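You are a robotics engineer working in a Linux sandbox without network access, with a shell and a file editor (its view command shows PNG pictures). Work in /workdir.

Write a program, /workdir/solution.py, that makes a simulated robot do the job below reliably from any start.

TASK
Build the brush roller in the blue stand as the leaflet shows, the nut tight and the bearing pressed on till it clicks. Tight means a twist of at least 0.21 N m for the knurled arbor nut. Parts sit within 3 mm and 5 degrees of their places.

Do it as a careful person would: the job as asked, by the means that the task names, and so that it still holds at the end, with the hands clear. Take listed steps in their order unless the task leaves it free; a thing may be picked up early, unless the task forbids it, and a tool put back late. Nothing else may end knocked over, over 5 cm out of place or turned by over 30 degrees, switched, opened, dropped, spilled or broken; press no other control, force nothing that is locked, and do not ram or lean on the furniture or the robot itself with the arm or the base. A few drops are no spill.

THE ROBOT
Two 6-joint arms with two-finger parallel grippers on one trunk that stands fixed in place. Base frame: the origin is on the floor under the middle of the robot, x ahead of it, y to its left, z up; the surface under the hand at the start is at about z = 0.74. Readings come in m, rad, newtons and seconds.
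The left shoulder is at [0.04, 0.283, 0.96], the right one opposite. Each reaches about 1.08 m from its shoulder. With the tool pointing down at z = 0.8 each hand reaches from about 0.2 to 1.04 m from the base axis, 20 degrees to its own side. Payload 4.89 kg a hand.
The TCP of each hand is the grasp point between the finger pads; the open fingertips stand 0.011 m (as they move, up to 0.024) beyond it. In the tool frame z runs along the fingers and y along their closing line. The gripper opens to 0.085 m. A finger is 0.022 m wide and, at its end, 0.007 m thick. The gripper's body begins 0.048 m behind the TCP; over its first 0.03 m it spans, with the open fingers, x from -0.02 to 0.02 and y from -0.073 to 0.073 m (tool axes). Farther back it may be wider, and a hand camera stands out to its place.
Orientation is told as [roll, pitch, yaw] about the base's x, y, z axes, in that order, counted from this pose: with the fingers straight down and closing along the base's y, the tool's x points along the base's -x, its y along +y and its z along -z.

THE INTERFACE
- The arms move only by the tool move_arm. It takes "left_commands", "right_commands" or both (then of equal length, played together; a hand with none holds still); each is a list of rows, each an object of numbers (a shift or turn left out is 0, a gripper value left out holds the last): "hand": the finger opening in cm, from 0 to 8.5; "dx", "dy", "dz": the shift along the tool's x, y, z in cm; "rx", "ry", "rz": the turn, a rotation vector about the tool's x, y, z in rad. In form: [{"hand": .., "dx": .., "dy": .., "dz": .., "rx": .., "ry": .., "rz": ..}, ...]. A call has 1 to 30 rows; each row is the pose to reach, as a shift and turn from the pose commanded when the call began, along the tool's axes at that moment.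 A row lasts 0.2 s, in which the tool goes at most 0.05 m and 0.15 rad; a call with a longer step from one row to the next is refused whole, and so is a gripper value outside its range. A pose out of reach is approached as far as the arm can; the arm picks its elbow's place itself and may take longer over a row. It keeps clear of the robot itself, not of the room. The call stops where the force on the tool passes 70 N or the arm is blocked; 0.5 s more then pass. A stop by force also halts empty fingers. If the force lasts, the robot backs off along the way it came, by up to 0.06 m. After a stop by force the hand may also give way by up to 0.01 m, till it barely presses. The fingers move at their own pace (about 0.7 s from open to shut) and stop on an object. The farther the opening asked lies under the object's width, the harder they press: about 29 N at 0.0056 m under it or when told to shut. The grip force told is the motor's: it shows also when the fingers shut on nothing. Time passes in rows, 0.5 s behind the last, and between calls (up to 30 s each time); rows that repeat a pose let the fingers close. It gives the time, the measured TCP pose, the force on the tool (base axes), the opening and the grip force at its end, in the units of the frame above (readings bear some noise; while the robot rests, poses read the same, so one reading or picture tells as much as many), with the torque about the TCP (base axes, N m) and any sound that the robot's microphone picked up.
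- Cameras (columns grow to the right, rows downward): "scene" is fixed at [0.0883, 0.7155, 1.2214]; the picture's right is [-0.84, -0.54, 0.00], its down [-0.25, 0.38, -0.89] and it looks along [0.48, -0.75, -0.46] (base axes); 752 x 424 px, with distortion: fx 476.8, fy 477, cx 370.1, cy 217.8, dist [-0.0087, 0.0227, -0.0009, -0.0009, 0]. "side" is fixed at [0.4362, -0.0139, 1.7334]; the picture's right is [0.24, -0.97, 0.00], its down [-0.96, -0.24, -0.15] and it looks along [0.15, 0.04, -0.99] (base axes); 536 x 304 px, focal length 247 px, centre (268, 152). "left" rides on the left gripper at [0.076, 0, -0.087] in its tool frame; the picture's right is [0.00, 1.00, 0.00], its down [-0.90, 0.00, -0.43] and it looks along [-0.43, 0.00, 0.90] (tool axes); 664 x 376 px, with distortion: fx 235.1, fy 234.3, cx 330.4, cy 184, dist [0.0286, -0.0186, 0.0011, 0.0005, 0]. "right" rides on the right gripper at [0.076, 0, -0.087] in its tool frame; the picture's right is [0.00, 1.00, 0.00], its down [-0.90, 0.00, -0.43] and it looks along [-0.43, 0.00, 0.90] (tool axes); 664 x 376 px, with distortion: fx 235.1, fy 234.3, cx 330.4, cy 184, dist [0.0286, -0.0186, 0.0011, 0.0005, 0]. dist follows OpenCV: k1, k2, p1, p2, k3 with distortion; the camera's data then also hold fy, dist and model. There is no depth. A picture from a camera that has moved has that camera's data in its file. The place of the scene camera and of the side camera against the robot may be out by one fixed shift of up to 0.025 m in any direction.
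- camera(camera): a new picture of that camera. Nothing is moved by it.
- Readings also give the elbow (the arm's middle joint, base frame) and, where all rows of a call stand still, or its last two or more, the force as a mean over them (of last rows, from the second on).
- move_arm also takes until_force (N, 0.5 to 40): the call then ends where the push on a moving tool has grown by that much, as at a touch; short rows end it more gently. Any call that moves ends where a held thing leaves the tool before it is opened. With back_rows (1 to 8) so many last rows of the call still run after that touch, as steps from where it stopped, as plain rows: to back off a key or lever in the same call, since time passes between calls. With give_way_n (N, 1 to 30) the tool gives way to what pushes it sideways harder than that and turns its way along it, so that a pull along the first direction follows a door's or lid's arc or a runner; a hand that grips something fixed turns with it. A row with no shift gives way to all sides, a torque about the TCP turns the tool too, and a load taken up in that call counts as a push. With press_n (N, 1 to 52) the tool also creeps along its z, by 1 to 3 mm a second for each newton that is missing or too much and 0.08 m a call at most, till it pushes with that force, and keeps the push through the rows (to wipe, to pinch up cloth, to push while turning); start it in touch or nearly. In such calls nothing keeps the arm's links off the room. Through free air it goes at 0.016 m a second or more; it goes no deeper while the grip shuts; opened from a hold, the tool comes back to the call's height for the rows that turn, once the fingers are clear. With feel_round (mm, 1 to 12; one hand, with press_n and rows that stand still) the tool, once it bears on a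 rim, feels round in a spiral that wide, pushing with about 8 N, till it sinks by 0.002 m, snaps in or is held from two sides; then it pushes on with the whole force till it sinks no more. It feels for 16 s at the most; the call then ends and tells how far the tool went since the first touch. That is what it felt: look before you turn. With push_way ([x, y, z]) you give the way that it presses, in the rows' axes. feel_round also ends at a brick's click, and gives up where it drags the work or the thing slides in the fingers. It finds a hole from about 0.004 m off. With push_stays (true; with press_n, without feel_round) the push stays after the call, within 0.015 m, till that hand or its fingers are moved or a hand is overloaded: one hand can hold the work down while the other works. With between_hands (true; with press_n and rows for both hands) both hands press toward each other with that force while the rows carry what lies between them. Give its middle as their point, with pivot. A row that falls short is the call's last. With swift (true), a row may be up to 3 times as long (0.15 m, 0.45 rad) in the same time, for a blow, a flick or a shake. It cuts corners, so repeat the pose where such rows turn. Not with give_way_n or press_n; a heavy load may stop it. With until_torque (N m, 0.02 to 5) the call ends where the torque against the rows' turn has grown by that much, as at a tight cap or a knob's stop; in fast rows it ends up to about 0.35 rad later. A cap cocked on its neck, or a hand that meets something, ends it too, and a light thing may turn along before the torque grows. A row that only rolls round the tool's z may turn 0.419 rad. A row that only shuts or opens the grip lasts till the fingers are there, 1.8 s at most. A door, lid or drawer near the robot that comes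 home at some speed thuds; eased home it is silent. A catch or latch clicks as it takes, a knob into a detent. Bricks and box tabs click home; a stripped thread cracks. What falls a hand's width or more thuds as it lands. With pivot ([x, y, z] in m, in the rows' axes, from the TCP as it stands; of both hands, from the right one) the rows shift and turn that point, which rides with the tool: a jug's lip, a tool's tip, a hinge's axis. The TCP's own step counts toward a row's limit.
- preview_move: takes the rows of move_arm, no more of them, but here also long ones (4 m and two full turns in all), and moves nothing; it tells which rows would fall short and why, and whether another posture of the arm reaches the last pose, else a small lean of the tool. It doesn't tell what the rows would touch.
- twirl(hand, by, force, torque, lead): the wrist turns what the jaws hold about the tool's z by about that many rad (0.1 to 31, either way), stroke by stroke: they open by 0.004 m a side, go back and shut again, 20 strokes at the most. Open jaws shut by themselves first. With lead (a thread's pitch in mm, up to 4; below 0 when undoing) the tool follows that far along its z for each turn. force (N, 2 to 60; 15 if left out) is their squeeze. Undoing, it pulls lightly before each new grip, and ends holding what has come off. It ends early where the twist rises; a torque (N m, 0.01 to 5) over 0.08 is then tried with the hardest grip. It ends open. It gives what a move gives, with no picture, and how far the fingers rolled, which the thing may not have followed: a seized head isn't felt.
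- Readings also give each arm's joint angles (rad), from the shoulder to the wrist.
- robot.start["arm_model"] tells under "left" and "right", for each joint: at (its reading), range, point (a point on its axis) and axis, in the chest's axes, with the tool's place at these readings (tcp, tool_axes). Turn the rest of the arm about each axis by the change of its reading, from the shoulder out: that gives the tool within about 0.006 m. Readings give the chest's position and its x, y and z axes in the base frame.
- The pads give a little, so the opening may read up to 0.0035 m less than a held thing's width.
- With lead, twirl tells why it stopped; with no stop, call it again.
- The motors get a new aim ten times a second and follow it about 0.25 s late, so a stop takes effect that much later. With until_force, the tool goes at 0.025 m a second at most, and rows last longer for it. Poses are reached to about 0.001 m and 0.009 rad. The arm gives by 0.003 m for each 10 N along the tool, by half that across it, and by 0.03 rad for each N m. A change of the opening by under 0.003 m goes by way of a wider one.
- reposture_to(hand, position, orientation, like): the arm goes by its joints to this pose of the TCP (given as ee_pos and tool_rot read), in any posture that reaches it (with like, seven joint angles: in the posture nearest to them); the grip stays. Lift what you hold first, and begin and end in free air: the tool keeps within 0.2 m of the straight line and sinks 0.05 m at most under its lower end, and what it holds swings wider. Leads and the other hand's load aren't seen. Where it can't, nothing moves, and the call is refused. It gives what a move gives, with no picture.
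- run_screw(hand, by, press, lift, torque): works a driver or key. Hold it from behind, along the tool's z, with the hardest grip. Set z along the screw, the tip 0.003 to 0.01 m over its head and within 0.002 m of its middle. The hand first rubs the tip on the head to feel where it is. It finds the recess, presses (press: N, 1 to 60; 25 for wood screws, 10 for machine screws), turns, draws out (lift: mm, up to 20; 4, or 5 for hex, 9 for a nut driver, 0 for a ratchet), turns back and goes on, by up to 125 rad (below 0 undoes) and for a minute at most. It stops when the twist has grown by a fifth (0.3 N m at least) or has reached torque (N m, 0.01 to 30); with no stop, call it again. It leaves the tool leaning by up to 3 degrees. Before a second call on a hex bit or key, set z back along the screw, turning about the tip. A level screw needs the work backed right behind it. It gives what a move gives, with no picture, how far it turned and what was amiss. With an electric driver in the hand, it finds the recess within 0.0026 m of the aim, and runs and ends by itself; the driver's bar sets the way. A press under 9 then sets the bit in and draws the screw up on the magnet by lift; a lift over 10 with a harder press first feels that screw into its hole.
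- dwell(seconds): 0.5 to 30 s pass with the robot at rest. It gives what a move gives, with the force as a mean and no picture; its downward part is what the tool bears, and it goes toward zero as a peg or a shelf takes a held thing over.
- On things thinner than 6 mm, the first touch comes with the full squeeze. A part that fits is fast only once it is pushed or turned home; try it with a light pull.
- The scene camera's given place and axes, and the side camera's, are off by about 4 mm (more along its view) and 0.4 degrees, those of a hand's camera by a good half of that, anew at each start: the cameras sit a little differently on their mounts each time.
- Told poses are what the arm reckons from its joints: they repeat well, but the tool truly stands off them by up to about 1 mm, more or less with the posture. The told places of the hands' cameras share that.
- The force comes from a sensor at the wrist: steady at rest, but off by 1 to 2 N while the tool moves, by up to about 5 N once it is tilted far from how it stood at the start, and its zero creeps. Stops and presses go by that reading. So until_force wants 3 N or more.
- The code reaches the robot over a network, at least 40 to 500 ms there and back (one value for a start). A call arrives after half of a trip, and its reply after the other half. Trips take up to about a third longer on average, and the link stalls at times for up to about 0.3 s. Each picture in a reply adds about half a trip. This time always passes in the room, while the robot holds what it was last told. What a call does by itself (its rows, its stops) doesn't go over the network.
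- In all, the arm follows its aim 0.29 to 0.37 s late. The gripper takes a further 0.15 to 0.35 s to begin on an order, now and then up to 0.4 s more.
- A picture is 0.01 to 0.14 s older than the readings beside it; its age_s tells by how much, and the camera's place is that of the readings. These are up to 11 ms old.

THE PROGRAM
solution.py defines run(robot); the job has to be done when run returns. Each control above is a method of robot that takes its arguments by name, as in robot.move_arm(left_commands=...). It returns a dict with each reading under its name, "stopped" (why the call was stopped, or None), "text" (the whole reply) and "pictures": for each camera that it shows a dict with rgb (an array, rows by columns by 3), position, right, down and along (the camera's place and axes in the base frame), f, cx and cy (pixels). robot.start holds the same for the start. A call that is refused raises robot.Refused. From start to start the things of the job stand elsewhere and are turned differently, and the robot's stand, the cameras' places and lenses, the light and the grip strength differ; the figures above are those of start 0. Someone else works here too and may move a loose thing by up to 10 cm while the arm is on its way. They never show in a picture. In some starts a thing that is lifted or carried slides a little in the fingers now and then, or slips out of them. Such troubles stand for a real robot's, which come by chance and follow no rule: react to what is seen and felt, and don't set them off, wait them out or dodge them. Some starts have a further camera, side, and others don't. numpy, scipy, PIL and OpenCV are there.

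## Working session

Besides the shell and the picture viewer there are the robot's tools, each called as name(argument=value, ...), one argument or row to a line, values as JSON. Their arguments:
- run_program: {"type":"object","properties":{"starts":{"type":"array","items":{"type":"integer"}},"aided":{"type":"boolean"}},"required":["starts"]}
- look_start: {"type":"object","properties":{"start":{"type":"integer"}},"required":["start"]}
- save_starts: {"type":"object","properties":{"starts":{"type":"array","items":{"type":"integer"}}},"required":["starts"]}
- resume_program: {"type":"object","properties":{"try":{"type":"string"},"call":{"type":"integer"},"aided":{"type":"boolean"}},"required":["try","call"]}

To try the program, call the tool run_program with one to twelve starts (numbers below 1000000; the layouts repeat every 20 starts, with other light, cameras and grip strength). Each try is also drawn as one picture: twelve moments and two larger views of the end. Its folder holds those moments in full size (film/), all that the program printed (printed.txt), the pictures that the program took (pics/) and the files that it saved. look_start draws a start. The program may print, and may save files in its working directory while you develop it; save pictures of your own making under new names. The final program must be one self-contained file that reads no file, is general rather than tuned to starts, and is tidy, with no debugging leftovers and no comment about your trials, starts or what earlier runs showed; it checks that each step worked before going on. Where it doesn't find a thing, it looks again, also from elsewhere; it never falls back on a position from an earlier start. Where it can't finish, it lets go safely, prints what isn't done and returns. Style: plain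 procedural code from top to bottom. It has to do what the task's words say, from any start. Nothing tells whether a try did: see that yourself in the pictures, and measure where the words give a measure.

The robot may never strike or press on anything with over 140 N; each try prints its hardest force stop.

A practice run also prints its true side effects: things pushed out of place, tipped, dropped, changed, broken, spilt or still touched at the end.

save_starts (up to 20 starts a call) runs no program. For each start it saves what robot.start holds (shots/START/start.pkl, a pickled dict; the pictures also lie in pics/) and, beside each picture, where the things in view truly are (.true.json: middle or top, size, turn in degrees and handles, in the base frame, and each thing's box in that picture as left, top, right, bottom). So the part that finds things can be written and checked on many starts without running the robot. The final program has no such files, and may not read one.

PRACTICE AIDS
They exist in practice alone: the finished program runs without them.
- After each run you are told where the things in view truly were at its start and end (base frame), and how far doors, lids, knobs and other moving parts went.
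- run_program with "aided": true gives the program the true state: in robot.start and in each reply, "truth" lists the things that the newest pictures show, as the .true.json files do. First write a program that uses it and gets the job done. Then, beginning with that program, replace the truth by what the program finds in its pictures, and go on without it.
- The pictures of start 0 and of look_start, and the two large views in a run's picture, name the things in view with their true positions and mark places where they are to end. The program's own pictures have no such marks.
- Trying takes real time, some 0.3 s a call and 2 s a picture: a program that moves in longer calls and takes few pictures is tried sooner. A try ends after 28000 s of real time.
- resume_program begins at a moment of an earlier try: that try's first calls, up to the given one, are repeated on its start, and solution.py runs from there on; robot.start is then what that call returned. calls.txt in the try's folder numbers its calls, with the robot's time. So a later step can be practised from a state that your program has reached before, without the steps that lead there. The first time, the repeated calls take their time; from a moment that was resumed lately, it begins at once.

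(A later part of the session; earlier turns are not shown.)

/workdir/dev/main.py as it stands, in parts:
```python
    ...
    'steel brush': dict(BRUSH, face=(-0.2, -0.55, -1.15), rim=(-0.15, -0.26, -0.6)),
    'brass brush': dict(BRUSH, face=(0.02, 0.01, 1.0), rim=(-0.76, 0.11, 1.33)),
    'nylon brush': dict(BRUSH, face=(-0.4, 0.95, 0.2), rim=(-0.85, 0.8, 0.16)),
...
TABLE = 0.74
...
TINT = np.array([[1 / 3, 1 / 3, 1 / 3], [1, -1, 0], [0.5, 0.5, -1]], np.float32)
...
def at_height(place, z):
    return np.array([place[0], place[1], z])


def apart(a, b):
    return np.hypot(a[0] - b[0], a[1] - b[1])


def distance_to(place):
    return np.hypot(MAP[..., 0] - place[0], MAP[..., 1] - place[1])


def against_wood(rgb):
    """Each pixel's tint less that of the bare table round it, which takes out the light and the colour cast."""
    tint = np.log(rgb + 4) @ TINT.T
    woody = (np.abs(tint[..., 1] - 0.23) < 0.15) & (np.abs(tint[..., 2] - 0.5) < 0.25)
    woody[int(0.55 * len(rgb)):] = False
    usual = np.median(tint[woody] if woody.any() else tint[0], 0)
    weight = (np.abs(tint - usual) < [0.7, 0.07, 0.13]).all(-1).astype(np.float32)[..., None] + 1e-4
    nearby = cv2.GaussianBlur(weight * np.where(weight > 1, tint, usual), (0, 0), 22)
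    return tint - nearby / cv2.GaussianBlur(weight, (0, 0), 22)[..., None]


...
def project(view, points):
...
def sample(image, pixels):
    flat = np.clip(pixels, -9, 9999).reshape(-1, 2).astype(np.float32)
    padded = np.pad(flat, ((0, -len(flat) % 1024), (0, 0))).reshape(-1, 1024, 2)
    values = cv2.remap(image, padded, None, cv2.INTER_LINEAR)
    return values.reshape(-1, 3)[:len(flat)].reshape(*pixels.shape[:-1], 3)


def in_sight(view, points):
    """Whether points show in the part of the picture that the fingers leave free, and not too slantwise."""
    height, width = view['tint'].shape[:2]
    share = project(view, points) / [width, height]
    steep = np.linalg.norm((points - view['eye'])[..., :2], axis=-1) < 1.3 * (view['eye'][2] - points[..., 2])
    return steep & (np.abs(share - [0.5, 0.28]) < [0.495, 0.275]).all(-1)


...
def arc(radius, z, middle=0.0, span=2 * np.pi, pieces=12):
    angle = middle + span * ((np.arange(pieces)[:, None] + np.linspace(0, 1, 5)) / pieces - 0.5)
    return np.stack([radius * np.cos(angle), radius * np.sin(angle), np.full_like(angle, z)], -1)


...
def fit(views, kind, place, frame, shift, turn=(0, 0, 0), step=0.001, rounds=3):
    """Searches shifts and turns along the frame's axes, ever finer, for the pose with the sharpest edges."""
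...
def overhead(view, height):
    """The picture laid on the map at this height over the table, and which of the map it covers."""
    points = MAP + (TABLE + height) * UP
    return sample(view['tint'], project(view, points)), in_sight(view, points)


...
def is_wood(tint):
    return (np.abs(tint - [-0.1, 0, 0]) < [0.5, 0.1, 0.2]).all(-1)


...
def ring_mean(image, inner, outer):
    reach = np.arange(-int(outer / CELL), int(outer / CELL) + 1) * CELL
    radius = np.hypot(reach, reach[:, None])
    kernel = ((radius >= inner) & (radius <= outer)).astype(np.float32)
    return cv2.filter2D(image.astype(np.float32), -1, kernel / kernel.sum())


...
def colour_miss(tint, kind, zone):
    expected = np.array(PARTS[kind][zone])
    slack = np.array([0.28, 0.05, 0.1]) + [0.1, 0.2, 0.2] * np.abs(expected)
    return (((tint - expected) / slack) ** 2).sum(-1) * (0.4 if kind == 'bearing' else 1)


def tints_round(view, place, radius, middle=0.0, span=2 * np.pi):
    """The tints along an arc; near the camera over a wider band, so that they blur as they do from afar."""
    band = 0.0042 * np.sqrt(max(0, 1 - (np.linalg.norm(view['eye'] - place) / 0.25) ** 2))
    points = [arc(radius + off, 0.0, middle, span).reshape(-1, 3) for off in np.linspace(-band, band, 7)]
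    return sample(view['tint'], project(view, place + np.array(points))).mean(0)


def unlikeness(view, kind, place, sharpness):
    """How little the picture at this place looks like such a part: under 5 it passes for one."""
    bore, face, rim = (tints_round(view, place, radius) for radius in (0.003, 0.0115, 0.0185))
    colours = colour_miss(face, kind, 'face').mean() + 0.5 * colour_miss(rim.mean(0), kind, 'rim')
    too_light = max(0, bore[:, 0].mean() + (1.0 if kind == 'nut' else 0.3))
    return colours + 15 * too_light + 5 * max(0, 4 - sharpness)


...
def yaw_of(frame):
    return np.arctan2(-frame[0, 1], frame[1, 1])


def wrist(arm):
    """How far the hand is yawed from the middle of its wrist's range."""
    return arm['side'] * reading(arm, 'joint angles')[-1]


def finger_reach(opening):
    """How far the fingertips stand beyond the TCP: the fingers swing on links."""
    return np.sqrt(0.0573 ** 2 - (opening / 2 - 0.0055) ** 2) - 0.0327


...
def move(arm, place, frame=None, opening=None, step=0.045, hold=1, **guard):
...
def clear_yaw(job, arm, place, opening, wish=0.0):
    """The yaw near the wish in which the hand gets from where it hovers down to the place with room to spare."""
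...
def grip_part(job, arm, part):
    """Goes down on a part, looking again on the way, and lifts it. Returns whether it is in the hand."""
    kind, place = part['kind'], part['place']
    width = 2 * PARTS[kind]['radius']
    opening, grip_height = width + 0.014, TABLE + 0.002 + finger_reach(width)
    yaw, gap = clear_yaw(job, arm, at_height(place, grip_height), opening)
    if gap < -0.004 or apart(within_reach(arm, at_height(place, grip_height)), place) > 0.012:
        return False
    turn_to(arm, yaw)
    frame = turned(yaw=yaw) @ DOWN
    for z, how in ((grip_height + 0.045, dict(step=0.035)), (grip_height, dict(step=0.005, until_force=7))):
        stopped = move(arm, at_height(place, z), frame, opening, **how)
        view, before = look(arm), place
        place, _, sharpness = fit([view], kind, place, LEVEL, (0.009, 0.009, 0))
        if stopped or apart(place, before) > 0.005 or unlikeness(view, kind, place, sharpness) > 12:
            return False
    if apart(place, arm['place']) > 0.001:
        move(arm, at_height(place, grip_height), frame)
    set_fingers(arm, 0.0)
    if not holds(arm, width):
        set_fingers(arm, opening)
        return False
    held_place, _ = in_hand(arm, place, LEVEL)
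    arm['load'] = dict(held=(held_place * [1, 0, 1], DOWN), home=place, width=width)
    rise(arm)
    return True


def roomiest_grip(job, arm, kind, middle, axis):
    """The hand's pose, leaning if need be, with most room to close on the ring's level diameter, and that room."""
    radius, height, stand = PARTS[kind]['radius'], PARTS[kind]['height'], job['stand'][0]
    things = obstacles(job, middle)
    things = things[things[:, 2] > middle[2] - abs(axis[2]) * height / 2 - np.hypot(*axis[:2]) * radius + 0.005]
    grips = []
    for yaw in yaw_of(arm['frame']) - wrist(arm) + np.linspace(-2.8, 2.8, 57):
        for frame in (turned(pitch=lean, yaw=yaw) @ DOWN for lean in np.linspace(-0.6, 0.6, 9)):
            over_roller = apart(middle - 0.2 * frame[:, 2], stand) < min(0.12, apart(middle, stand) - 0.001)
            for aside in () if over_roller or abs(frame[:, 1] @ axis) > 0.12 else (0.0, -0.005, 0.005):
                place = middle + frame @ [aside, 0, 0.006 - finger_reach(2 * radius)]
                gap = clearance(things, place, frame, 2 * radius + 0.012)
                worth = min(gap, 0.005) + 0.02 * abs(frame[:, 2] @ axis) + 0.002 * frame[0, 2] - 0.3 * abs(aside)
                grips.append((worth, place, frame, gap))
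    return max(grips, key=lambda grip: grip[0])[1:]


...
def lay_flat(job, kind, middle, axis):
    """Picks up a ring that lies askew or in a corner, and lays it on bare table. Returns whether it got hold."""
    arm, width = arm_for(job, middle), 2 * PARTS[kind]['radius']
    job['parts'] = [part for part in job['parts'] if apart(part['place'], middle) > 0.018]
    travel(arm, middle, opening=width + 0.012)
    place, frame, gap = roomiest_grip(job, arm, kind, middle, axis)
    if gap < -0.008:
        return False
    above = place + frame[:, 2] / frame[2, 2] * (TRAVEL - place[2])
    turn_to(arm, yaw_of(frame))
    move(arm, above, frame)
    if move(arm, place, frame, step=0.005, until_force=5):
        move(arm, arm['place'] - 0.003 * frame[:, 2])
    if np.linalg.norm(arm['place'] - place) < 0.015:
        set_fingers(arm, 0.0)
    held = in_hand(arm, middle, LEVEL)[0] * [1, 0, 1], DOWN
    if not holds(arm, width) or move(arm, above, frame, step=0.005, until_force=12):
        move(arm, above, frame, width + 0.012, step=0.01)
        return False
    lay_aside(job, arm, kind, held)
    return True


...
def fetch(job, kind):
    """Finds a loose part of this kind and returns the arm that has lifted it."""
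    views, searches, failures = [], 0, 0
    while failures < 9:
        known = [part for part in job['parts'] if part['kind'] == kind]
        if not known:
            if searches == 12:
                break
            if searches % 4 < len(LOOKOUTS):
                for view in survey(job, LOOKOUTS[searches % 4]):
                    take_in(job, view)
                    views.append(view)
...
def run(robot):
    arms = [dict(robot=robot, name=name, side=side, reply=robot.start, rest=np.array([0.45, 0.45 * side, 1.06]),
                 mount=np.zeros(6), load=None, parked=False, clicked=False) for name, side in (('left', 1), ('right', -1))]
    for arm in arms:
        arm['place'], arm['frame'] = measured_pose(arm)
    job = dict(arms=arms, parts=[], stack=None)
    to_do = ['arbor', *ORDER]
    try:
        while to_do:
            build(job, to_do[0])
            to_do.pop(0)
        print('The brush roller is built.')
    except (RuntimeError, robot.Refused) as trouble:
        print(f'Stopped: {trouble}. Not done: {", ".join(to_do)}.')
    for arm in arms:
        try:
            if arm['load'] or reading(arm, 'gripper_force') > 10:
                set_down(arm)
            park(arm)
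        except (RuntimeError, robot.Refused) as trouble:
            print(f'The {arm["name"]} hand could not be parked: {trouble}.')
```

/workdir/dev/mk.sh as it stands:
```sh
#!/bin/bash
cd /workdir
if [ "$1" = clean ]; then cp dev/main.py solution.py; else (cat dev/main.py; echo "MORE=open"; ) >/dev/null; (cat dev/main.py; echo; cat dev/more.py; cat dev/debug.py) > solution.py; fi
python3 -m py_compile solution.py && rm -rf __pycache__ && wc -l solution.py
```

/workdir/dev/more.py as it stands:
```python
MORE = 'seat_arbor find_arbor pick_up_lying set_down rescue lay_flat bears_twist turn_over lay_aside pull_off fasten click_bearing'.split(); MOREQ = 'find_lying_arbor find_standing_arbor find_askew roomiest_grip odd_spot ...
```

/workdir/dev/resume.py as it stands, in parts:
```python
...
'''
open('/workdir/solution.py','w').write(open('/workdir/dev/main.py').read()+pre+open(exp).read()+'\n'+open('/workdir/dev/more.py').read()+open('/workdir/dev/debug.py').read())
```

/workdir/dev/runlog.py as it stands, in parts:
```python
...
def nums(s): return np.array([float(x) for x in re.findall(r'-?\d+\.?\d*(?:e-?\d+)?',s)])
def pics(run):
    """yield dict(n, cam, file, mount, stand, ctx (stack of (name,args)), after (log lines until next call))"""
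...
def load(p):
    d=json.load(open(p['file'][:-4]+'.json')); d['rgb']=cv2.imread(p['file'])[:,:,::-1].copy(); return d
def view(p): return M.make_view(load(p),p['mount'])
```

```bash
cd /workdir && cat > dev/t_b72.py <<'E'
import sys; sys.path.insert(0,'dev')
import runlog as R, main as M, numpy as np, cv2
np.set_printoptions(precision=2,suppress=True)
P=list(R.pics('027_start72'))
ims=[]
for p in P:
    if p['n']==266 or (any('brass' in a for a in p['after']) and any(c.startswith('fetch (brass') for c in p['ctx']) and len(ims)<1):
        v=R.view(p); rgb=R.load(p)['rgb']; ims.append(rgb[:,:,::-1])
        print(p['n'],p['after'][:2])
        for place in ([.5,.45,.761],[.796,-.141,.761]):
            place=np.array(place)
            if not M.in_sight(v,place): continue
            pl,_,s=M.fit([v],'brass brush',place,M.LEVEL,(.004,.004,0),rounds=2)
            b,f,r=(M.tints_round(v,pl,x) for x in (.003,.0115,.0185))
            print(pl,s,b.mean(0),f.mean(0),r.mean(0),M.unlikeness(v,'brass brush',pl,s))
            tint,seen=M.overhead(v,.021)
            cell=np.unravel_index(M.distance_to(pl).argmin(),seen.shape)
            print('wood',M.ring_mean(M.is_wood(tint),.034,.042)[cell],'seen',M.ring_mean(seen,0,.02)[cell],'face',M.ring_mean(np.minimum(M.colour_miss(tint,'brass brush','face'),20),.01,.013)[cell], 'bore',M.ring_mean(tint[...,0],0,.005)[cell])
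cv2.imwrite('/tmp/m.png',cv2.resize(np.vstack(ims),None,fx=1.6,fy=1.6))
E
python3 dev/t_b72.py
```

```text
144 ['take_in () -> (nut[ 859.7 -334.7  754. ]0.6 brass brush[ 795.3 -140.3  761. ]2.3)']
[ 0.8  -0.14  0.76] 7.162941052751525 [-2.19  0.24  0.54] [-0.03  0.    1.21] [-1.12  0.17  1.79] 2.303664175942715
wood 0.99999994 seen 1.0 face 0.5262253 bore -2.0253792
266 ['TRUTH brass wheel brush [0.5, 0.45, 0.75] yaw -169.0 tilt 180 [0.74, 0.761]', 'take_in () -> (flange[565.7 181.  750.7]0.2)']
[0.5  0.45 0.76] 8.201941126748686 [-1.72  0.33  1.16] [ 0.06 -0.17  0.6 ] [-0.81  0.09  1.37] 13.597510438046905
wood 0.99999994 seen 1.0 face 12.3543 bore -1.6157271
```

View /tmp/m.png

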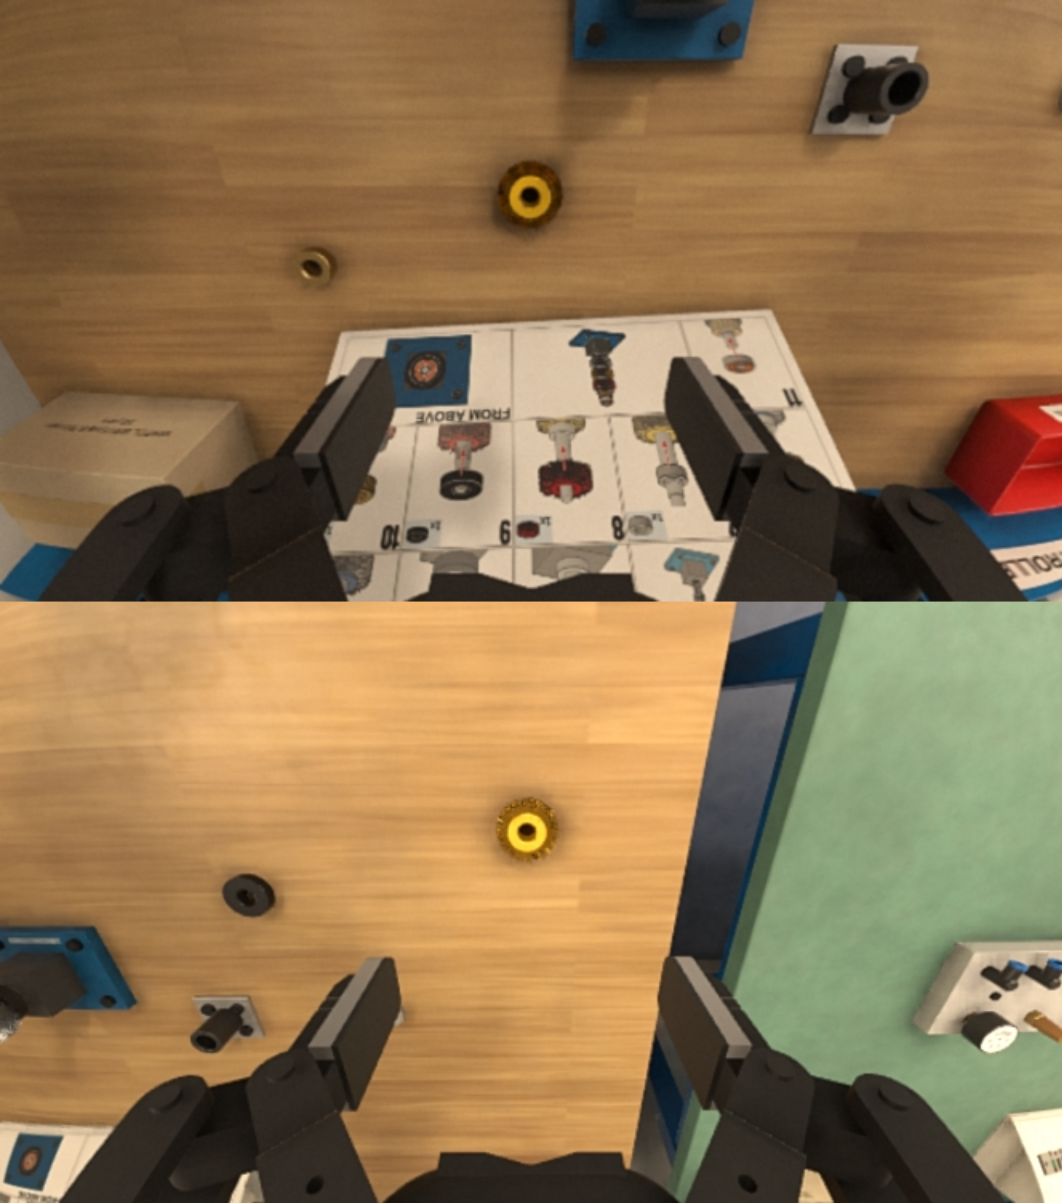

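```bash
cd /workdir && cat > dev/t_b72b.py <<'E'
import sys; sys.path.insert(0,'dev')
import runlog as R, main as M, numpy as np, cv2, glob, re
from multiprocessing import Pool
np.set_printoptions(precision=2,suppress=True,linewidth=200)
def one(run):
    out=[]
    try: P=list(R.pics(run))
    except Exception as e: return out
    truth={}
    L=open(f'runs/{run}/log.txt').read().split('\n')
    for p in P:
        for a in p['after']:
            m=re.match(r'TRUTH (brass).*?\[([^\]]*)\] yaw \S+ tilt (\d+)',a)
            if m: truth[m[1]]=(R.nums(m[2]),int(m[3]))
        if 'brass' not in truth or not any(a.startswith('take_in') for a in p['after']): continue
        c,t=truth['brass']
        if abs(c[2]-.75)>.002 or t not in(0,180): continue
        d=R.load(p)
        place=M.at_height(c,.761)
        v=R.view(p)
        if not M.in_sight(v,place+M.arc(.025,0)).all(): continue
        pl,_,s=M.fit([v],'brass brush',place,M.LEVEL,(.004,.004,0),rounds=2)
        if s<3.5: continue
        rgb=d['rgb'].astype(np.float32)
        face=M.sample(rgb,M.project(v,pl+M.arc(.0115,0))).reshape(-1,3).mean(0)
        wood=np.median(M.sample(rgb,M.project(v,pl+M.arc(.045,-.021))).reshape(-1,3),0)
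        b,f,r=(M.tints_round(v,pl,x) for x in (.003,.0115,.0185))
        out.append((run,p['n'],face,wood,f.mean(0),r.mean(0),M.unlikeness(v,'brass brush',pl,s)))
    return out
runs=[r.split('/')[-1] for r in sorted(glob.glob('runs/0[12]*')) if glob.glob(r+'/log.txt')]
with Pool(8) as pool: res=sum(pool.map(one,runs),[])
import pickle; pickle.dump(res,open('/tmp/brass.pkl','wb'))
print(len(runs),len(res))
res.sort(key=lambda r:-r[3][0])
for r in res[::max(1,len(res)//50)]: print(*r[:-1],'%.1f'%r[-1])
E
nproc; time python3 dev/t_b72b.py
```

```text
2
110 331
027_start72 394 [254.95 246.01  74.16] [228.56 168.29  98.42] [ 0.08 -0.26  0.51] [-0.75  0.09  1.28] 29.8
019_start92 105 [230.34 182.57  47.03] [168.98 134.9   92.05] [-0.02  0.01  0.94] [-0.78  0.12  1.31] 0.2
017_start72 104 [237.42 172.71  35.87] [160.56 116.69  70.4 ] [0.07 0.01 1.  ] [-0.88  0.14  1.62] 0.7
020_start60 103 [217.13 174.67  41.83] [155.97 126.24  84.75] [0.02 0.01 0.99] [-0.6   0.07  1.13] 0.5
017_start89 130 [230.31 171.02  31.09] [151.73 113.34  70.74] [0.06 0.01 1.15] [-1.01  0.15  1.72] 1.3
026_start72 66 [213.23 154.81  28.37] [150.17 108.31  63.48] [-0.01  0.    1.08] [-0.66  0.1   1.38] 0.4
022_start71 122 [218.42 166.89  32.55] [148.57 112.41  69.83] [0.03 0.01 1.08] [-0.94  0.14  1.68] 0.8
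013_start6 104 [195.79 146.58  34.55] [146.3  109.47  71.78] [0.03 0.   0.96] [-0.95  0.16  1.5 ] 0.7
019_start98 103 [210.93 158.13  25.61] [142.25 106.2   67.03] [-0.01  0.01  1.23] [-1.2   0.17  1.89] 3.0
017_start72 123 [199.81 145.66  22.36] [141.35 103.33  62.57] [-0.04  0.    1.25] [-1.13  0.17  1.84] 2.6
026_start72 156 [202.8  148.23  24.4 ] [139.49 101.91  61.76] [0.02 0.   1.2 ] [-1.16  0.18  1.86] 2.6
027_start84 152 [211.14 170.1   71.75] [137.71 111.28  79.55] [0.27 0.   0.52] [-0.5   0.1   0.98] 4.2
021_start70 75 [208.68 169.4   40.76] [137.1  111.01  76.66] [0.11 0.01 0.99] [-0.85  0.12  1.52] 0.3
022_start61 144 [194.88 147.77  27.66] [135.32 102.6   63.63] [0.01 0.   1.11] [-0.73  0.1   1.4 ] 0.4
020_start60 125 [185.33 148.37  34.93] [134.12 108.11  73.03] [-0.02  0.01  1.  ] [-0.64  0.08  1.22] 0.2
026_start72 154 [191.97 140.06  18.66] [132.25  97.05  58.38] [-0.02 -0.    1.35] [-1.13  0.18  1.85] 3.6
021_start70 160 [198.92 160.73  30.21] [131.6  106.22  72.33] [-0.02  0.    1.2 ] [-0.57  0.09  1.22] 1.1
022_start62 145 [198.72 149.36  26.04] [130.73 101.81  68.38] [0.01 0.01 1.2 ] [-0.68  0.08  1.39] 0.6
015_start45 123 [187.57 140.06  22.59] [129.55  96.95  60.73] [0.   0.   1.24] [-1.04  0.14  1.77] 1.8
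020_start63 83 [180.25 141.    35.33] [127.46  99.97  67.61] [0.01 0.01 0.93] [-0.76  0.1   1.28] 0.2
026_start77 126 [194.57 152.85  31.  ] [126.62  98.46  62.74] [ 0.07 -0.    1.08] [-0.78  0.11  1.42] 0.4
021_start60 73 [173.29 137.32  37.14] [126.22 102.91  71.5 ] [-0.01  0.02  0.9 ] [-0.44  0.05  0.82] 2.4
019_start94 216 [193.88 151.26  30.76] [124.96  98.51  73.15] [0.11 0.02 1.13] [-1.04  0.16  1.65] 1.2
019_start84 96 [179.32 139.78  38.59] [123.74  97.52  66.22] [0.07 0.01 0.86] [-0.81  0.15  1.41] 0.5
026_start77 140 [185.32 144.77  29.22] [122.34  95.18  61.74] [ 0.06 -0.    1.08] [-0.65  0.1   1.34] 0.5
026_start70 66 [181.5  146.8   26.71] [121.37  98.68  65.8 ] [-0.03  0.    1.23] [-0.58  0.07  1.26] 1.6
022_start67 93 [182.78 144.42  34.03] [120.4   96.98  64.5 ] [0.08 0.03 0.99] [-0.72  0.12  1.36] 0.2
020_start60 65 [160.8  126.77  32.91] [119.66  97.31  66.44] [-0.05  0.03  0.93] [-0.5   0.08  0.98] 1.1
022_start65 187 [180.3  137.21  21.97] [118.63  90.06  60.83] [-0.01  0.01  1.28] [-0.8   0.1   1.47] 1.1
026_start76 124 [180.5  139.46  26.69] [117.88  91.87  60.41] [0.05 0.01 1.14] [-1.01  0.15  1.78] 1.4
017_start91 125 [182.67 146.76  28.93] [117.57  96.67  65.79] [0.06 0.02 1.14] [-1.07  0.19  1.89] 2.5
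019_start94 78 [170.44 133.69  37.75] [116.66  92.52  63.55] [0.12 0.01 0.84] [-0.8   0.12  1.32] 0.5
022_start65 85 [172.23 131.05  25.04] [115.75  89.05  58.29] [0.07 0.01 1.13] [-0.96  0.14  1.62] 1.0
027_start88 142 [183.88 138.12  23.27] [113.97  86.41  56.9 ] [0.06 0.01 1.23] [-1.02  0.16  1.81] 2.0
026_start78 156 [201.75 151.67  20.35] [113.13  87.99  59.63] [0.07 0.   1.36] [-1.06  0.18  1.9 ] 3.5
017_start76 78 [172.77 133.3   25.52] [112.78  87.68  57.3 ] [0.07 0.01 1.13] [-0.98  0.14  1.68] 1.0
022_start67 111 [177.72 140.88  35.31] [111.92  89.79  59.24] [0.1  0.02 0.91] [-0.68  0.12  1.31] 0.3
019_start85 167 [214.19 174.77  44.94] [111.11  95.31  74.35] [0.19 0.01 0.97] [-0.59  0.09  1.27] 0.6
019_start81 66 [166.96 132.36  22.57] [110.31  87.7   55.34] [0.08 0.   1.19] [-0.85  0.1   1.58] 0.9
022_start66 101 [184.02 149.08  31.43] [109.06  88.49  65.51] [0.11 0.01 1.13] [-0.95  0.13  1.7 ] 1.2
015_start42 80 [163.71 124.11  25.65] [107.68  82.96  52.37] [0.06 0.02 1.03] [-0.84  0.14  1.51] 0.4
027_start80 159 [158.11 121.51  18.63] [105.79  80.03  48.54] [ 0.01 -0.    1.23] [-1.1   0.16  1.74] 2.1
022_start65 66 [153.71 116.21  20.19] [104.09  78.94  49.76] [-0.    0.01  1.18] [-0.64  0.09  1.28] 0.7
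019_start82 209 [169.31 131.01  22.76] [103.25  81.37  54.2 ] [0.08 0.01 1.23] [-1.08  0.19  1.71] 2.2
026_start73 114 [152.88 119.95  25.69] [102.06  82.33  55.19] [0.09 0.03 1.06] [-0.93  0.16  1.58] 0.8
017_start87 130 [148.74 113.71  37.31] [100.77  79.06  55.7 ] [0.12 0.02 0.71] [-0.63  0.13  1.22] 1.3
019_start96 174 [149.04 115.13  23.33] [99.61 78.84 54.11] [0.05 0.03 1.11] [-1.03  0.21  1.68] 2.0
022_start66 142 [144.67 115.67  27.65] [98.67 80.92 56.38] [0.05 0.02 0.99] [-0.95  0.17  1.56] 0.9
026_start64 83 [157.26 125.33  27.28] [97.38 82.09 58.76] [0.08 0.04 1.13] [-0.85  0.15  1.64] 1.2
027_start64 83 [156.16 124.33  26.41] [96.21 81.35 59.45] [0.06 0.04 1.14] [-0.83  0.14  1.54] 1.0
019_start96 66 [149.42 116.11  25.25] [93.13 74.28 50.88] [0.13 0.02 1.06] [-0.96  0.2   1.67] 1.8
027_start87 120 [135.19 101.66  26.96] [92.47 72.05 47.26] [0.05 0.03 0.87] [-0.5   0.12  1.18] 0.8
027_start64 166 [147.91 117.26  23.65] [91.12 75.   52.95] [0.05 0.04 1.16] [-0.91  0.15  1.74] 1.6
027_start86 126 [164.52 126.62  25.33] [88.41 71.   47.61] [0.13 0.02 1.1 ] [-0.9   0.16  1.74] 1.4
027_start87 161 [132.26  98.38  20.87] [86.12 65.29 41.56] [0.07 0.03 1.01] [-0.78  0.15  1.58] 0.6
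019_start80 220 [113.46  85.45  15.23] [74.68 56.92 32.9 ] [0.04 0.01 1.08] [-0.6   0.08  1.33] 0.5
real	0m49.630s
user	1m15.344s
sys	0m2.133s
```

```bash
cd /workdir && python3 - <<'E'
import pickle,numpy as np
np.set_printoptions(precision=2,suppress=True,linewidth=200)
res=pickle.load(open('/tmp/brass.pkl','rb'))
res.sort(key=lambda r:-r[3][0])
for r in res[:12]: print(*r[:-1],'%.1f'%r[-1])
print([ (r[0],r[1],round(r[-1],1)) for r in res if r[-1]>4.5])
E
grep -n -E "DROP|TRUTH (spacer|.*bearing)|rescue|lay_flat|find_askew|odd_spots|lay_aside|Stopped|grip_part|clear_yaw|roomiest" runs/027_start81/log.txt | cut -c1-230 | tail -62
```

```text
027_start72 394 [254.95 246.01  74.16] [228.56 168.29  98.42] [ 0.08 -0.26  0.51] [-0.75  0.09  1.28] 29.8
027_start72 266 [254.81 223.55  63.96] [212.11 156.68  90.79] [ 0.06 -0.17  0.6 ] [-0.81  0.09  1.37] 13.6
026_start74 134 [254.93 213.69  89.18] [181.6  144.16 102.3 ] [ 0.21 -0.05  0.49] [-0.45  0.09  0.92] 5.8
021_start71 73 [253.8  197.92  43.92] [174.1  133.33  83.7 ] [ 0.05 -0.01  0.98] [-0.66  0.1   1.27] 0.5
017_start89 122 [254.28 201.64  34.93] [172.9  128.43  82.09] [ 0.04 -0.05  1.17] [-1.04  0.13  1.82] 3.2
013_start6 124 [225.51 167.96  35.01] [170.81 128.84  85.89] [-0.01  0.01  1.09] [-1.18  0.19  1.74] 2.2
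019_start92 105 [230.34 182.57  47.03] [168.98 134.9   92.05] [-0.02  0.01  0.94] [-0.78  0.12  1.31] 0.2
026_start74 83 [246.78 192.78  59.89] [168.96 132.69  93.02] [0.12 0.01 0.77] [-0.71  0.11  1.16] 0.9
017_start74 66 [243.55 190.52  57.17] [168.18 132.07  91.74] [0.13 0.01 0.79] [-0.67  0.1   1.17] 0.8
026_start74 66 [240.91 188.46  56.94] [167.31 130.98  90.57] [0.12 0.01 0.79] [-0.71  0.1   1.21] 0.8
019_start92 85 [228.04 180.99  52.6 ] [163.26 132.11  94.33] [0.05 0.03 0.87] [-0.93  0.16  1.42] 0.8
026_start74 93 [235.69 186.48  74.88] [162.36 129.96  91.84] [0.21 0.   0.54] [-0.55  0.11  1.04] 3.3
[('027_start72', 394, np.float64(29.8)), ('027_start72', 266, np.float64(13.6)), ('026_start74', 134, np.float64(5.8)), ('027_start84', 223, np.float64(5.2)), ('021_start62', 71, np.float64(5.5)), ('020_start62', 89, np.float64(5.0)), ('020_start62', 63, np.float64(5.5)), ('021_start62', 63, np.float64(5.1)), ('020_start66', 94, np.float64(34.9))]
182: 169.5      clear_yaw ([731.6 272.8 820. ] 0.065) -> (-0.0224 0.1071)
184: 177.3      DROP steel brush holder [731.6 272.8 820. ] stand [650.6 100.4 740. ] R[0.  0.  0.4] holder [718.7 261.2 748. ]
201: 192.5      grip_part (left steel brush[779.7 312.  761. ]0.6)
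202: 192.5        clear_yaw ([779.7 312.  762.2] 0.069) -> (0.1366 0.02235)
213: 203.7      grip_part -> True
247: 228.6      grip_part (left spacer[760.  207.7 750.7]0.1)
248: 228.6        clear_yaw ([760.  207.7 766. ] 0.042) -> (-0.71 0.02126)
260: 240.4      grip_part -> True
267: 243.6             TRUTH spacer ring [0.696, 0.1, 0.969] yaw 130.0 tilt 1 [0.964, 0.975]
283: 261.4           TRUTH spacer ring [0.65, 0.1, 0.835] yaw 125.0 tilt 0 [0.83, 0.841]
296: 270.0      grip_part (right brass brush[ 537.3 -181.   761. ]2.1)
297: 270.0        clear_yaw ([ 537.3 -181.   762.2] 0.069) -> (0.011 0.1038)
308: 281.5      grip_part -> True
343: 310.6      grip_part (left spacer[586.  242.3 750.7]0.1)
344: 310.6        clear_yaw ([586.  242.3 766. ] 0.042) -> (0.02034 0.05157)
355: 321.0      grip_part -> True
359: 323.3      clear_yaw ([658.5  37.5 830. ] 0.038) -> (1.623 0.0142)
362: 332.8      DROP spacer plate [658.5  37.5 830. ] stand [650.6 100.4 740. ] R[0.  0.  0.4] holder [718.7 261.2 748. ]
372: 342.3         TRUTH spacer ring [0.658, 0.019, 0.745] yaw -54.0 tilt 180 [0.74, 0.751]
387: 352.2      grip_part (left spacer[658.3  18.3 750.7]0.4)
388: 352.2        clear_yaw ([658.3  18.3 766. ] 0.042) -> (1.096 -0.001217)
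397: 359.2      grip_part -> False
404: 368.2      grip_part (left spacer[658.3  19.  750.7]0.4)
405: 368.2        clear_yaw ([658.3  19.  766. ] 0.042) -> (1.099 -0.001485)
414: 375.3      grip_part -> False
421: 384.3      grip_part (left spacer[658.7  18.3 750.7]0.4)
422: 384.3        clear_yaw ([658.7  18.3 766. ] 0.042) -> (1.098 -0.001736)
431: 391.3      grip_part -> False
432: 391.3      rescue (spacer ([658.7  18.3 750.7]) 0.5)
447: 414.1        find_askew ((. . . .) spacer) -> (4.296 [658.8  19.4 747.5] [   8.9 -142.3  989.8])
448: 414.1        lay_flat (spacer [658.8  19.4 747.5] [   8.9 -142.3  989.8])
450: 425.1          roomiest_grip (spacer [658.8  19.4 747.5]) -> ([658.8  19.4 765.5] R[-180.    0. -117.] -0.0007199)
458: 447.4        lay_flat -> False
480: 475.3      grip_part (left spacer[658.   18.7 750.7]0.3)
481: 475.3        clear_yaw ([658.   18.7 766. ] 0.042) -> (1.095 -0.001351)
490: 482.4      grip_part -> False
497: 491.4      grip_part (left spacer[658.3  18.7 750.7]0.5)
498: 491.4        clear_yaw ([658.3  18.7 766. ] 0.042) -> (1.099 -0.001485)
507: 498.7      grip_part -> False
514: 507.8      grip_part (left spacer[658.3  18.7 750.7]0.4)
515: 507.8        clear_yaw ([658.3  18.7 766. ] 0.042) -> (1.096 -0.001678)
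524: 514.7      grip_part -> False
525: 514.7      rescue (spacer ([658.3  18.7 750.7]) 0.5)
540: 537.5        find_askew ((. . . .) spacer) -> (4.396 [658.5  19.4 748.1] [ -25.6 -123.2  992.1])
541: 537.5        lay_flat (spacer [658.5  19.4 748.1] [ -25.6 -123.2  992.1])
543: 549.4          roomiest_grip (spacer [658.5  19.4 748.1]) -> ([658.5  19.4 766.1] R[-180.     0.  -117.1] -0.0008992)
551: 571.8        lay_flat -> False
602: 639.0      grip_part (left spacer[658.3  18.3 750.7]0.4)
603: 639.0        clear_yaw ([658.3  18.3 766. ] 0.042) -> (1.098 -0.001751)
612: 645.9      grip_part -> False
619: 654.9      grip_part (left spacer[658.7  18.3 750.7]0.4)
620: 654.9        clear_yaw ([658.7  18.3 766. ] 0.042) -> (1.096 -0.001495)
629: 662.2      grip_part -> False
636: 671.0      grip_part (left spacer[658.7  18.7 750.7]0.4)
637: 671.0        clear_yaw ([658.7  18.7 766. ] 0.042) -> (1.098 -0.001455)
646: 678.0      grip_part -> False
647: 678.0      rescue (spacer ([658.7  18.7 750.7]) 0.5)
662: 702.8        find_askew ((. . . .) spacer) -> (4.465 [658.8  19.4 748.1] [ -25.6 -123.2  992.1])
663: 702.8        lay_flat (spacer [658.8  19.4 748.1] [ -25.6 -123.2  992.1])
665: 713.7          roomiest_grip (spacer [658.8  19.4 748.1]) -> ([658.8  19.4 766.1] R[-180.    0. -117.] -0.0007172)
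673: 740.3          lay_aside (left spacer ([-0.4  0.  17.8] R[180.   0. 180.]))
684: 768.1        lay_flat -> True
```

```bash
cd /workdir && cp dev/main.py dev/v5b.py && python3 - <<'E'
p='dev/main.py'; s=open(p).read()
def rep(a,b):
    global s
    assert s.count(a)==1,(s.count(a),a)
    s=s.replace(a,b)
rep("""    usual = np.median(tint[woody] if woody.any() else tint[0], 0)
""","""    usual = np.median(tint[woody] if woody.any() else tint[0], 0)
    # Where wood or brass is overexposed, the red that is cut off follows from the green.
    burnt = (rgb[..., 0] > 248) & (rgb[..., 2] < 0.7 * rgb[..., 1])
    tint += (burnt * np.maximum(usual[1] - tint[..., 1], 0))[..., None] * TINT[:, 0]
""")
rep("""    opening, grip_height = width + 0.014, TABLE + 0.002 + finger_reach(width)
    yaw, gap = clear_yaw(job, arm, at_height(place, grip_height), opening)
    if gap < -0.004 or""","""    grip_height = TABLE + 0.002 + finger_reach(width)
    for opening in (width + 0.014, width + 0.007):
        yaw, gap = clear_yaw(job, arm, at_height(place, grip_height), opening)
        if gap > 0.002:
            break
    if gap < -0.004 or""")
rep("""    grips = []
    for yaw in yaw_of(arm['frame']) - wrist(arm) + np.linspace(-2.8, 2.8, 57):
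""","""    grips, tried = [], [frame for place, frame in job['misgrips'] if apart(place, middle) < 0.02]
    for yaw in yaw_of(arm['frame']) - wrist(arm) + np.linspace(-2.8, 2.8, 57):
""")
rep("""                grips.append((worth, place, frame, gap))
""","""                worth -= 0.004 * sum(np.abs(np.diag(frame.T @ old)).min() > 0.96 for old in tried)
                grips.append((worth, place, frame, gap))
""")
rep("""        move(arm, above, frame, width + 0.012, step=0.01)
        return False
""","""        move(arm, above, frame, width + 0.012, step=0.01)
        job['misgrips'].append((place, frame))
        return False
""")
rep("while failures < 9:","while failures < 14:")
rep("job = dict(arms=arms, parts=[], stack=None)","job = dict(arms=arms, parts=[], misgrips=[], stack=None)")
open(p,'w').write(s)
E
python3 dev/t_b72.py; python3 dev/t_b72b.py | head -3; python3 - <<'E'
import pickle,numpy as np
np.set_printoptions(precision=2,suppress=True,linewidth=200)
res=pickle.load(open('/tmp/brass.pkl','rb'))
res.sort(key=lambda r:-r[3][0])
for r in res[:6]: print(*r[:-1],'%.1f'%r[-1])
for r in res:
    if r[-1]>4: print(*r[:-1],'%.1f'%r[-1])
E
```

```text
144 ['take_in () -> (nut[ 859.7 -334.7  754. ]0.6 brass brush[ 795.3 -140.3  761. ]2.3)']
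[ 0.8  -0.14  0.76] 7.162941052751525 [-2.19  0.24  0.54] [-0.03  0.    1.21] [-1.12  0.17  1.79] 2.303664175942715
wood 0.99999994 seen 1.0 face 0.5262253 bore -2.0253792
266 ['TRUTH brass wheel brush [0.5, 0.45, 0.75] yaw -169.0 tilt 180 [0.74, 0.761]', 'take_in () -> (flange[565.7 181.  750.7]0.2)']
[0.5  0.45 0.76] 8.201941126748686 [-1.72  0.33  1.16] [ 0.11 -0.02  0.67] [-0.81  0.09  1.37] 1.6403185059265946
wood 0.99999994 seen 1.0 face 2.5894554 bore -1.6157538
110 331
027_start72 394 [254.95 246.01  74.16] [228.56 168.29  98.42] [ 0.15 -0.02  0.63] [-0.76  0.09  1.28] 2.2
019_start92 105 [230.34 182.57  47.03] [168.98 134.9   92.05] [-0.02  0.01  0.94] [-0.78  0.12  1.31] 0.2
027_start72 394 [254.95 246.01  74.16] [228.56 168.29  98.42] [ 0.15 -0.02  0.63] [-0.76  0.09  1.28] 2.2
027_start72 266 [254.81 223.55  63.96] [212.11 156.68  90.79] [ 0.11 -0.02  0.67] [-0.81  0.09  1.37] 1.6
026_start74 134 [254.93 213.69  89.18] [181.6  144.16 102.3 ] [0.22 0.01 0.51] [-0.45  0.09  0.92] 4.2
021_start71 73 [253.8  197.92  43.92] [174.1  133.33  83.7 ] [ 0.06 -0.01  0.98] [-0.66  0.1   1.27] 0.4
017_start89 122 [254.28 201.64  34.93] [172.9  128.43  82.09] [ 0.06 -0.02  1.19] [-1.04  0.13  1.82] 2.0
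013_start6 124 [225.51 167.96  35.01] [170.81 128.84  85.89] [-0.01  0.01  1.09] [-1.18  0.19  1.74] 2.2
026_start74 134 [254.93 213.69  89.18] [181.6  144.16 102.3 ] [0.22 0.01 0.51] [-0.45  0.09  0.92] 4.2
027_start84 223 [213.35 172.31  75.62] [146.75 119.23  85.93] [0.22 0.   0.49] [-0.34  0.08  0.84] 5.2
027_start84 152 [211.14 170.1   71.75] [137.71 111.28  79.55] [0.27 0.   0.52] [-0.5   0.1   0.98] 4.2
021_start62 71 [168.47 129.4   52.41] [111.54  84.51  56.82] [ 0.21 -0.01  0.48] [-0.28  0.08  0.86] 5.5
020_start62 89 [154.7  118.56  47.12] [103.06  78.56  53.18] [ 0.19 -0.01  0.49] [-0.31  0.09  0.91] 5.0
020_start62 63 [154.27 118.28  46.83] [102.94  78.12  53.59] [ 0.19 -0.01  0.48] [-0.28  0.08  0.83] 5.5
021_start62 63 [151.27 115.26  43.94] [101.67  77.11  51.2 ] [ 0.17 -0.01  0.52] [-0.27  0.07  0.82] 5.1
020_start66 94 [92.94 84.53 57.85] [84.13 74.42 52.4 ] [-0.01 -0.1   0.22] [-0.61  0.06  0.54] 34.9
```

```bash
cd /workdir && python3 - <<'E'
import sys; sys.path.insert(0,'dev')
import runlog as R, main as M, numpy as np, cv2
ims=[]
for run,n in (('020_start66',94),('020_start62',63),('027_start84',223),('026_start74',134)):
    for p in R.pics(run):
        if p['n']==n:
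            ims.append(R.load(p)['rgb'][:,:,::-1]); print(run,n,p['ctx'],p['after'])
cv2.imwrite('/tmp/m.png',np.vstack([np.hstack(ims[:2]),np.hstack(ims[2:])]))
E
```

```text
020_start66 94 ['set_arbor ()', 'find_arbor (left)', 'survey (((0.5 -0.22 1.06 0) (0.74 -0.2 1.06 0.2) (0.5 0.28 1.06 0) (0.74 0.28 1.06 0.2)))'] ['survey -> (. . . .)', 'find_lying_arbor ((. . . .) <arr>) -> ([440. 742. 751.] 6.28)', 'take_in () -> (flange[502.3 -24.3 750.7]0.1 steel brush[ 443.  -323.3  761. ]0.2 nylon brush[ 509.3 -149.3  761. ]1.3)', 'take_in () -> (spacer[694.7 176.3 750.7]0.6 nut[ 810.3 -315.   754. ]0.6 bearing[691. -95. 750.]2.2)', 'take_in () -> (flange[504.3 -24.7 750.7]0.5 flange[568.3 397.3 750.7]0.8 nylon brush[ 511.3 -150.   761. ]1.1)', 'take_in () -> (spacer[744.3 301.7 750.7]0.1 spacer[696.3 178.  750.7]0.2 bearing[692.3 -95.  750. ]2.0)', 'survey (((0.425 0.682 1.04 0) (0.545 0.682 1.04 0) (0.545 0.802 1.04 0) (0.425 0.802 1.04 0)))']
020_start62 63 ['set_arbor ()', 'find_arbor (left)', 'survey (((0.7128 0.02625 1.08 0) (0.8328 0.02625 1.08 0) (0.8328 0.2662 1.08 0) (0.7128 0.2662 1.08 0)))'] ['survey -> (. . . .)', 'find_lying_arbor ((. . . .) <arr>) -> None', 'find_standing_arbor ((. . . .)) -> ([714.2 191.8 739.9] None)', 'take_in () -> (spacer[810.3 178.7 750.7]0.1 spacer[818.7 499.  750.7]0.2 steel brush[ 734. -200.  761.]0.4 nylon brush[ 625. -251.  761.]0.6 nut[ 762.3 -105.7  754. ]0.7 flange[750.7  37.7 750.7]0.8 brass brush[588.3 -31.  761. ]1.4)', 'take_in () -> (spacer[810.7 178.7 750.7]0.1 spacer[818.7 498.7 750.7]0.1 steel brush[ 734. -201.  761.]0.2 nut[ 762.7 -106.7  754. ]0.9 flange[751.   37.7 750.7]2.2)', 'take_in () -> (spacer[811.3 178.3 750.7]0.1 spacer[819.3 498.  750.7]0.1 steel brush[ 734.3 -201.3  761. ]0.2 nut[ 762.7 -107.   754. ]0.9 flange[751.7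  36.7 750.7]1.6)', 'take_in () -> (spacer[819.  498.7 750.7]0.1 spacer[811.  178.7 750.7]0.2 steel brush[ 735. -201.  761.]0.6 nut[ 763.3 -106.7  754. ]1.4 flange[751.3  37.3 750.7]2.7)', 'survey (((0.6992 0.1318 1.04 0) (0.8192 0.1318 1.04 0) (0.8192 0.2518 1.04 0) (0.6992 0.2518 1.04 0)))']
027_start84 223 ['put_on (spacer 0.8297)'] ['TRUTH spacer ring [0.602, 0.129, 0.745] yaw 140.0 tilt 0 [0.74, 0.751]', 'take_in () -> (spacer[602.7 128.3 750.7]0.1 spacer[654.  389.7 750.7]0.1 bearing[ 490.7 -241.3  750. ]0.5)', 'fetch (spacer)']
026_start74 134 ['put_on (steel brush 0.8087)', 'fetch (steel brush)'] ['take_in () -> (spacer[732.  182.7 750.7]0.1 spacer[551.7 212.3 750.7]0.1 flange[628.  427.7 750.7]0.2 steel brush[635.3 201.  761. ]0.3)']
```

View /tmp/m.png

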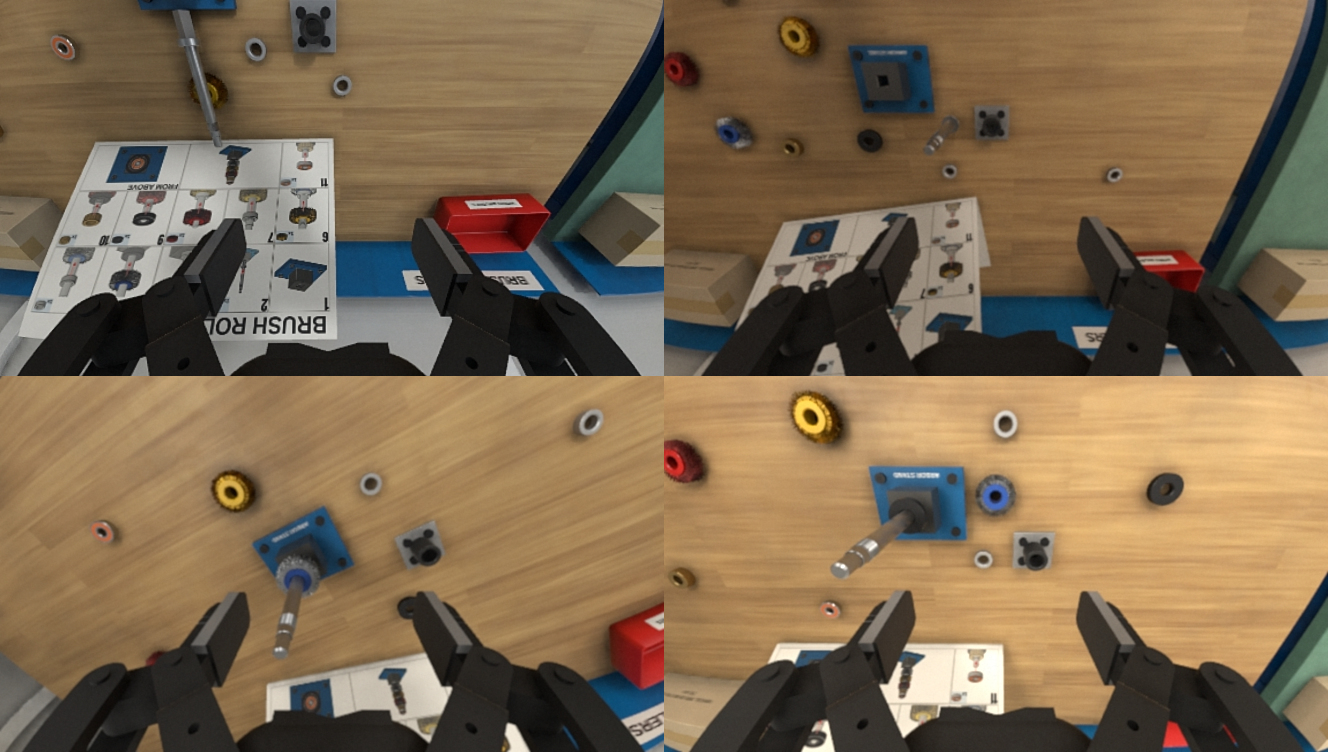

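```bash
cd /workdir && sed -i "s/face=(0.02, 0.01, 1.0), rim/face=(0.05, 0.01, 0.94), rim/" dev/main.py && python3 dev/t_b72b.py | head -1 && python3 - <<'E'
import pickle,numpy as np
res=pickle.load(open('/tmp/brass.pkl','rb'))
print(sorted([round(float(r[-1]),1) for r in res])[-15:])
E
dev/mk.sh
```

```text
110 331
[3.4, 3.5, 3.6, 3.6, 3.7, 3.8, 4.2, 4.3, 4.4, 4.5, 4.5, 4.6, 4.9, 4.9, 35.0]
1315 solution.py
```

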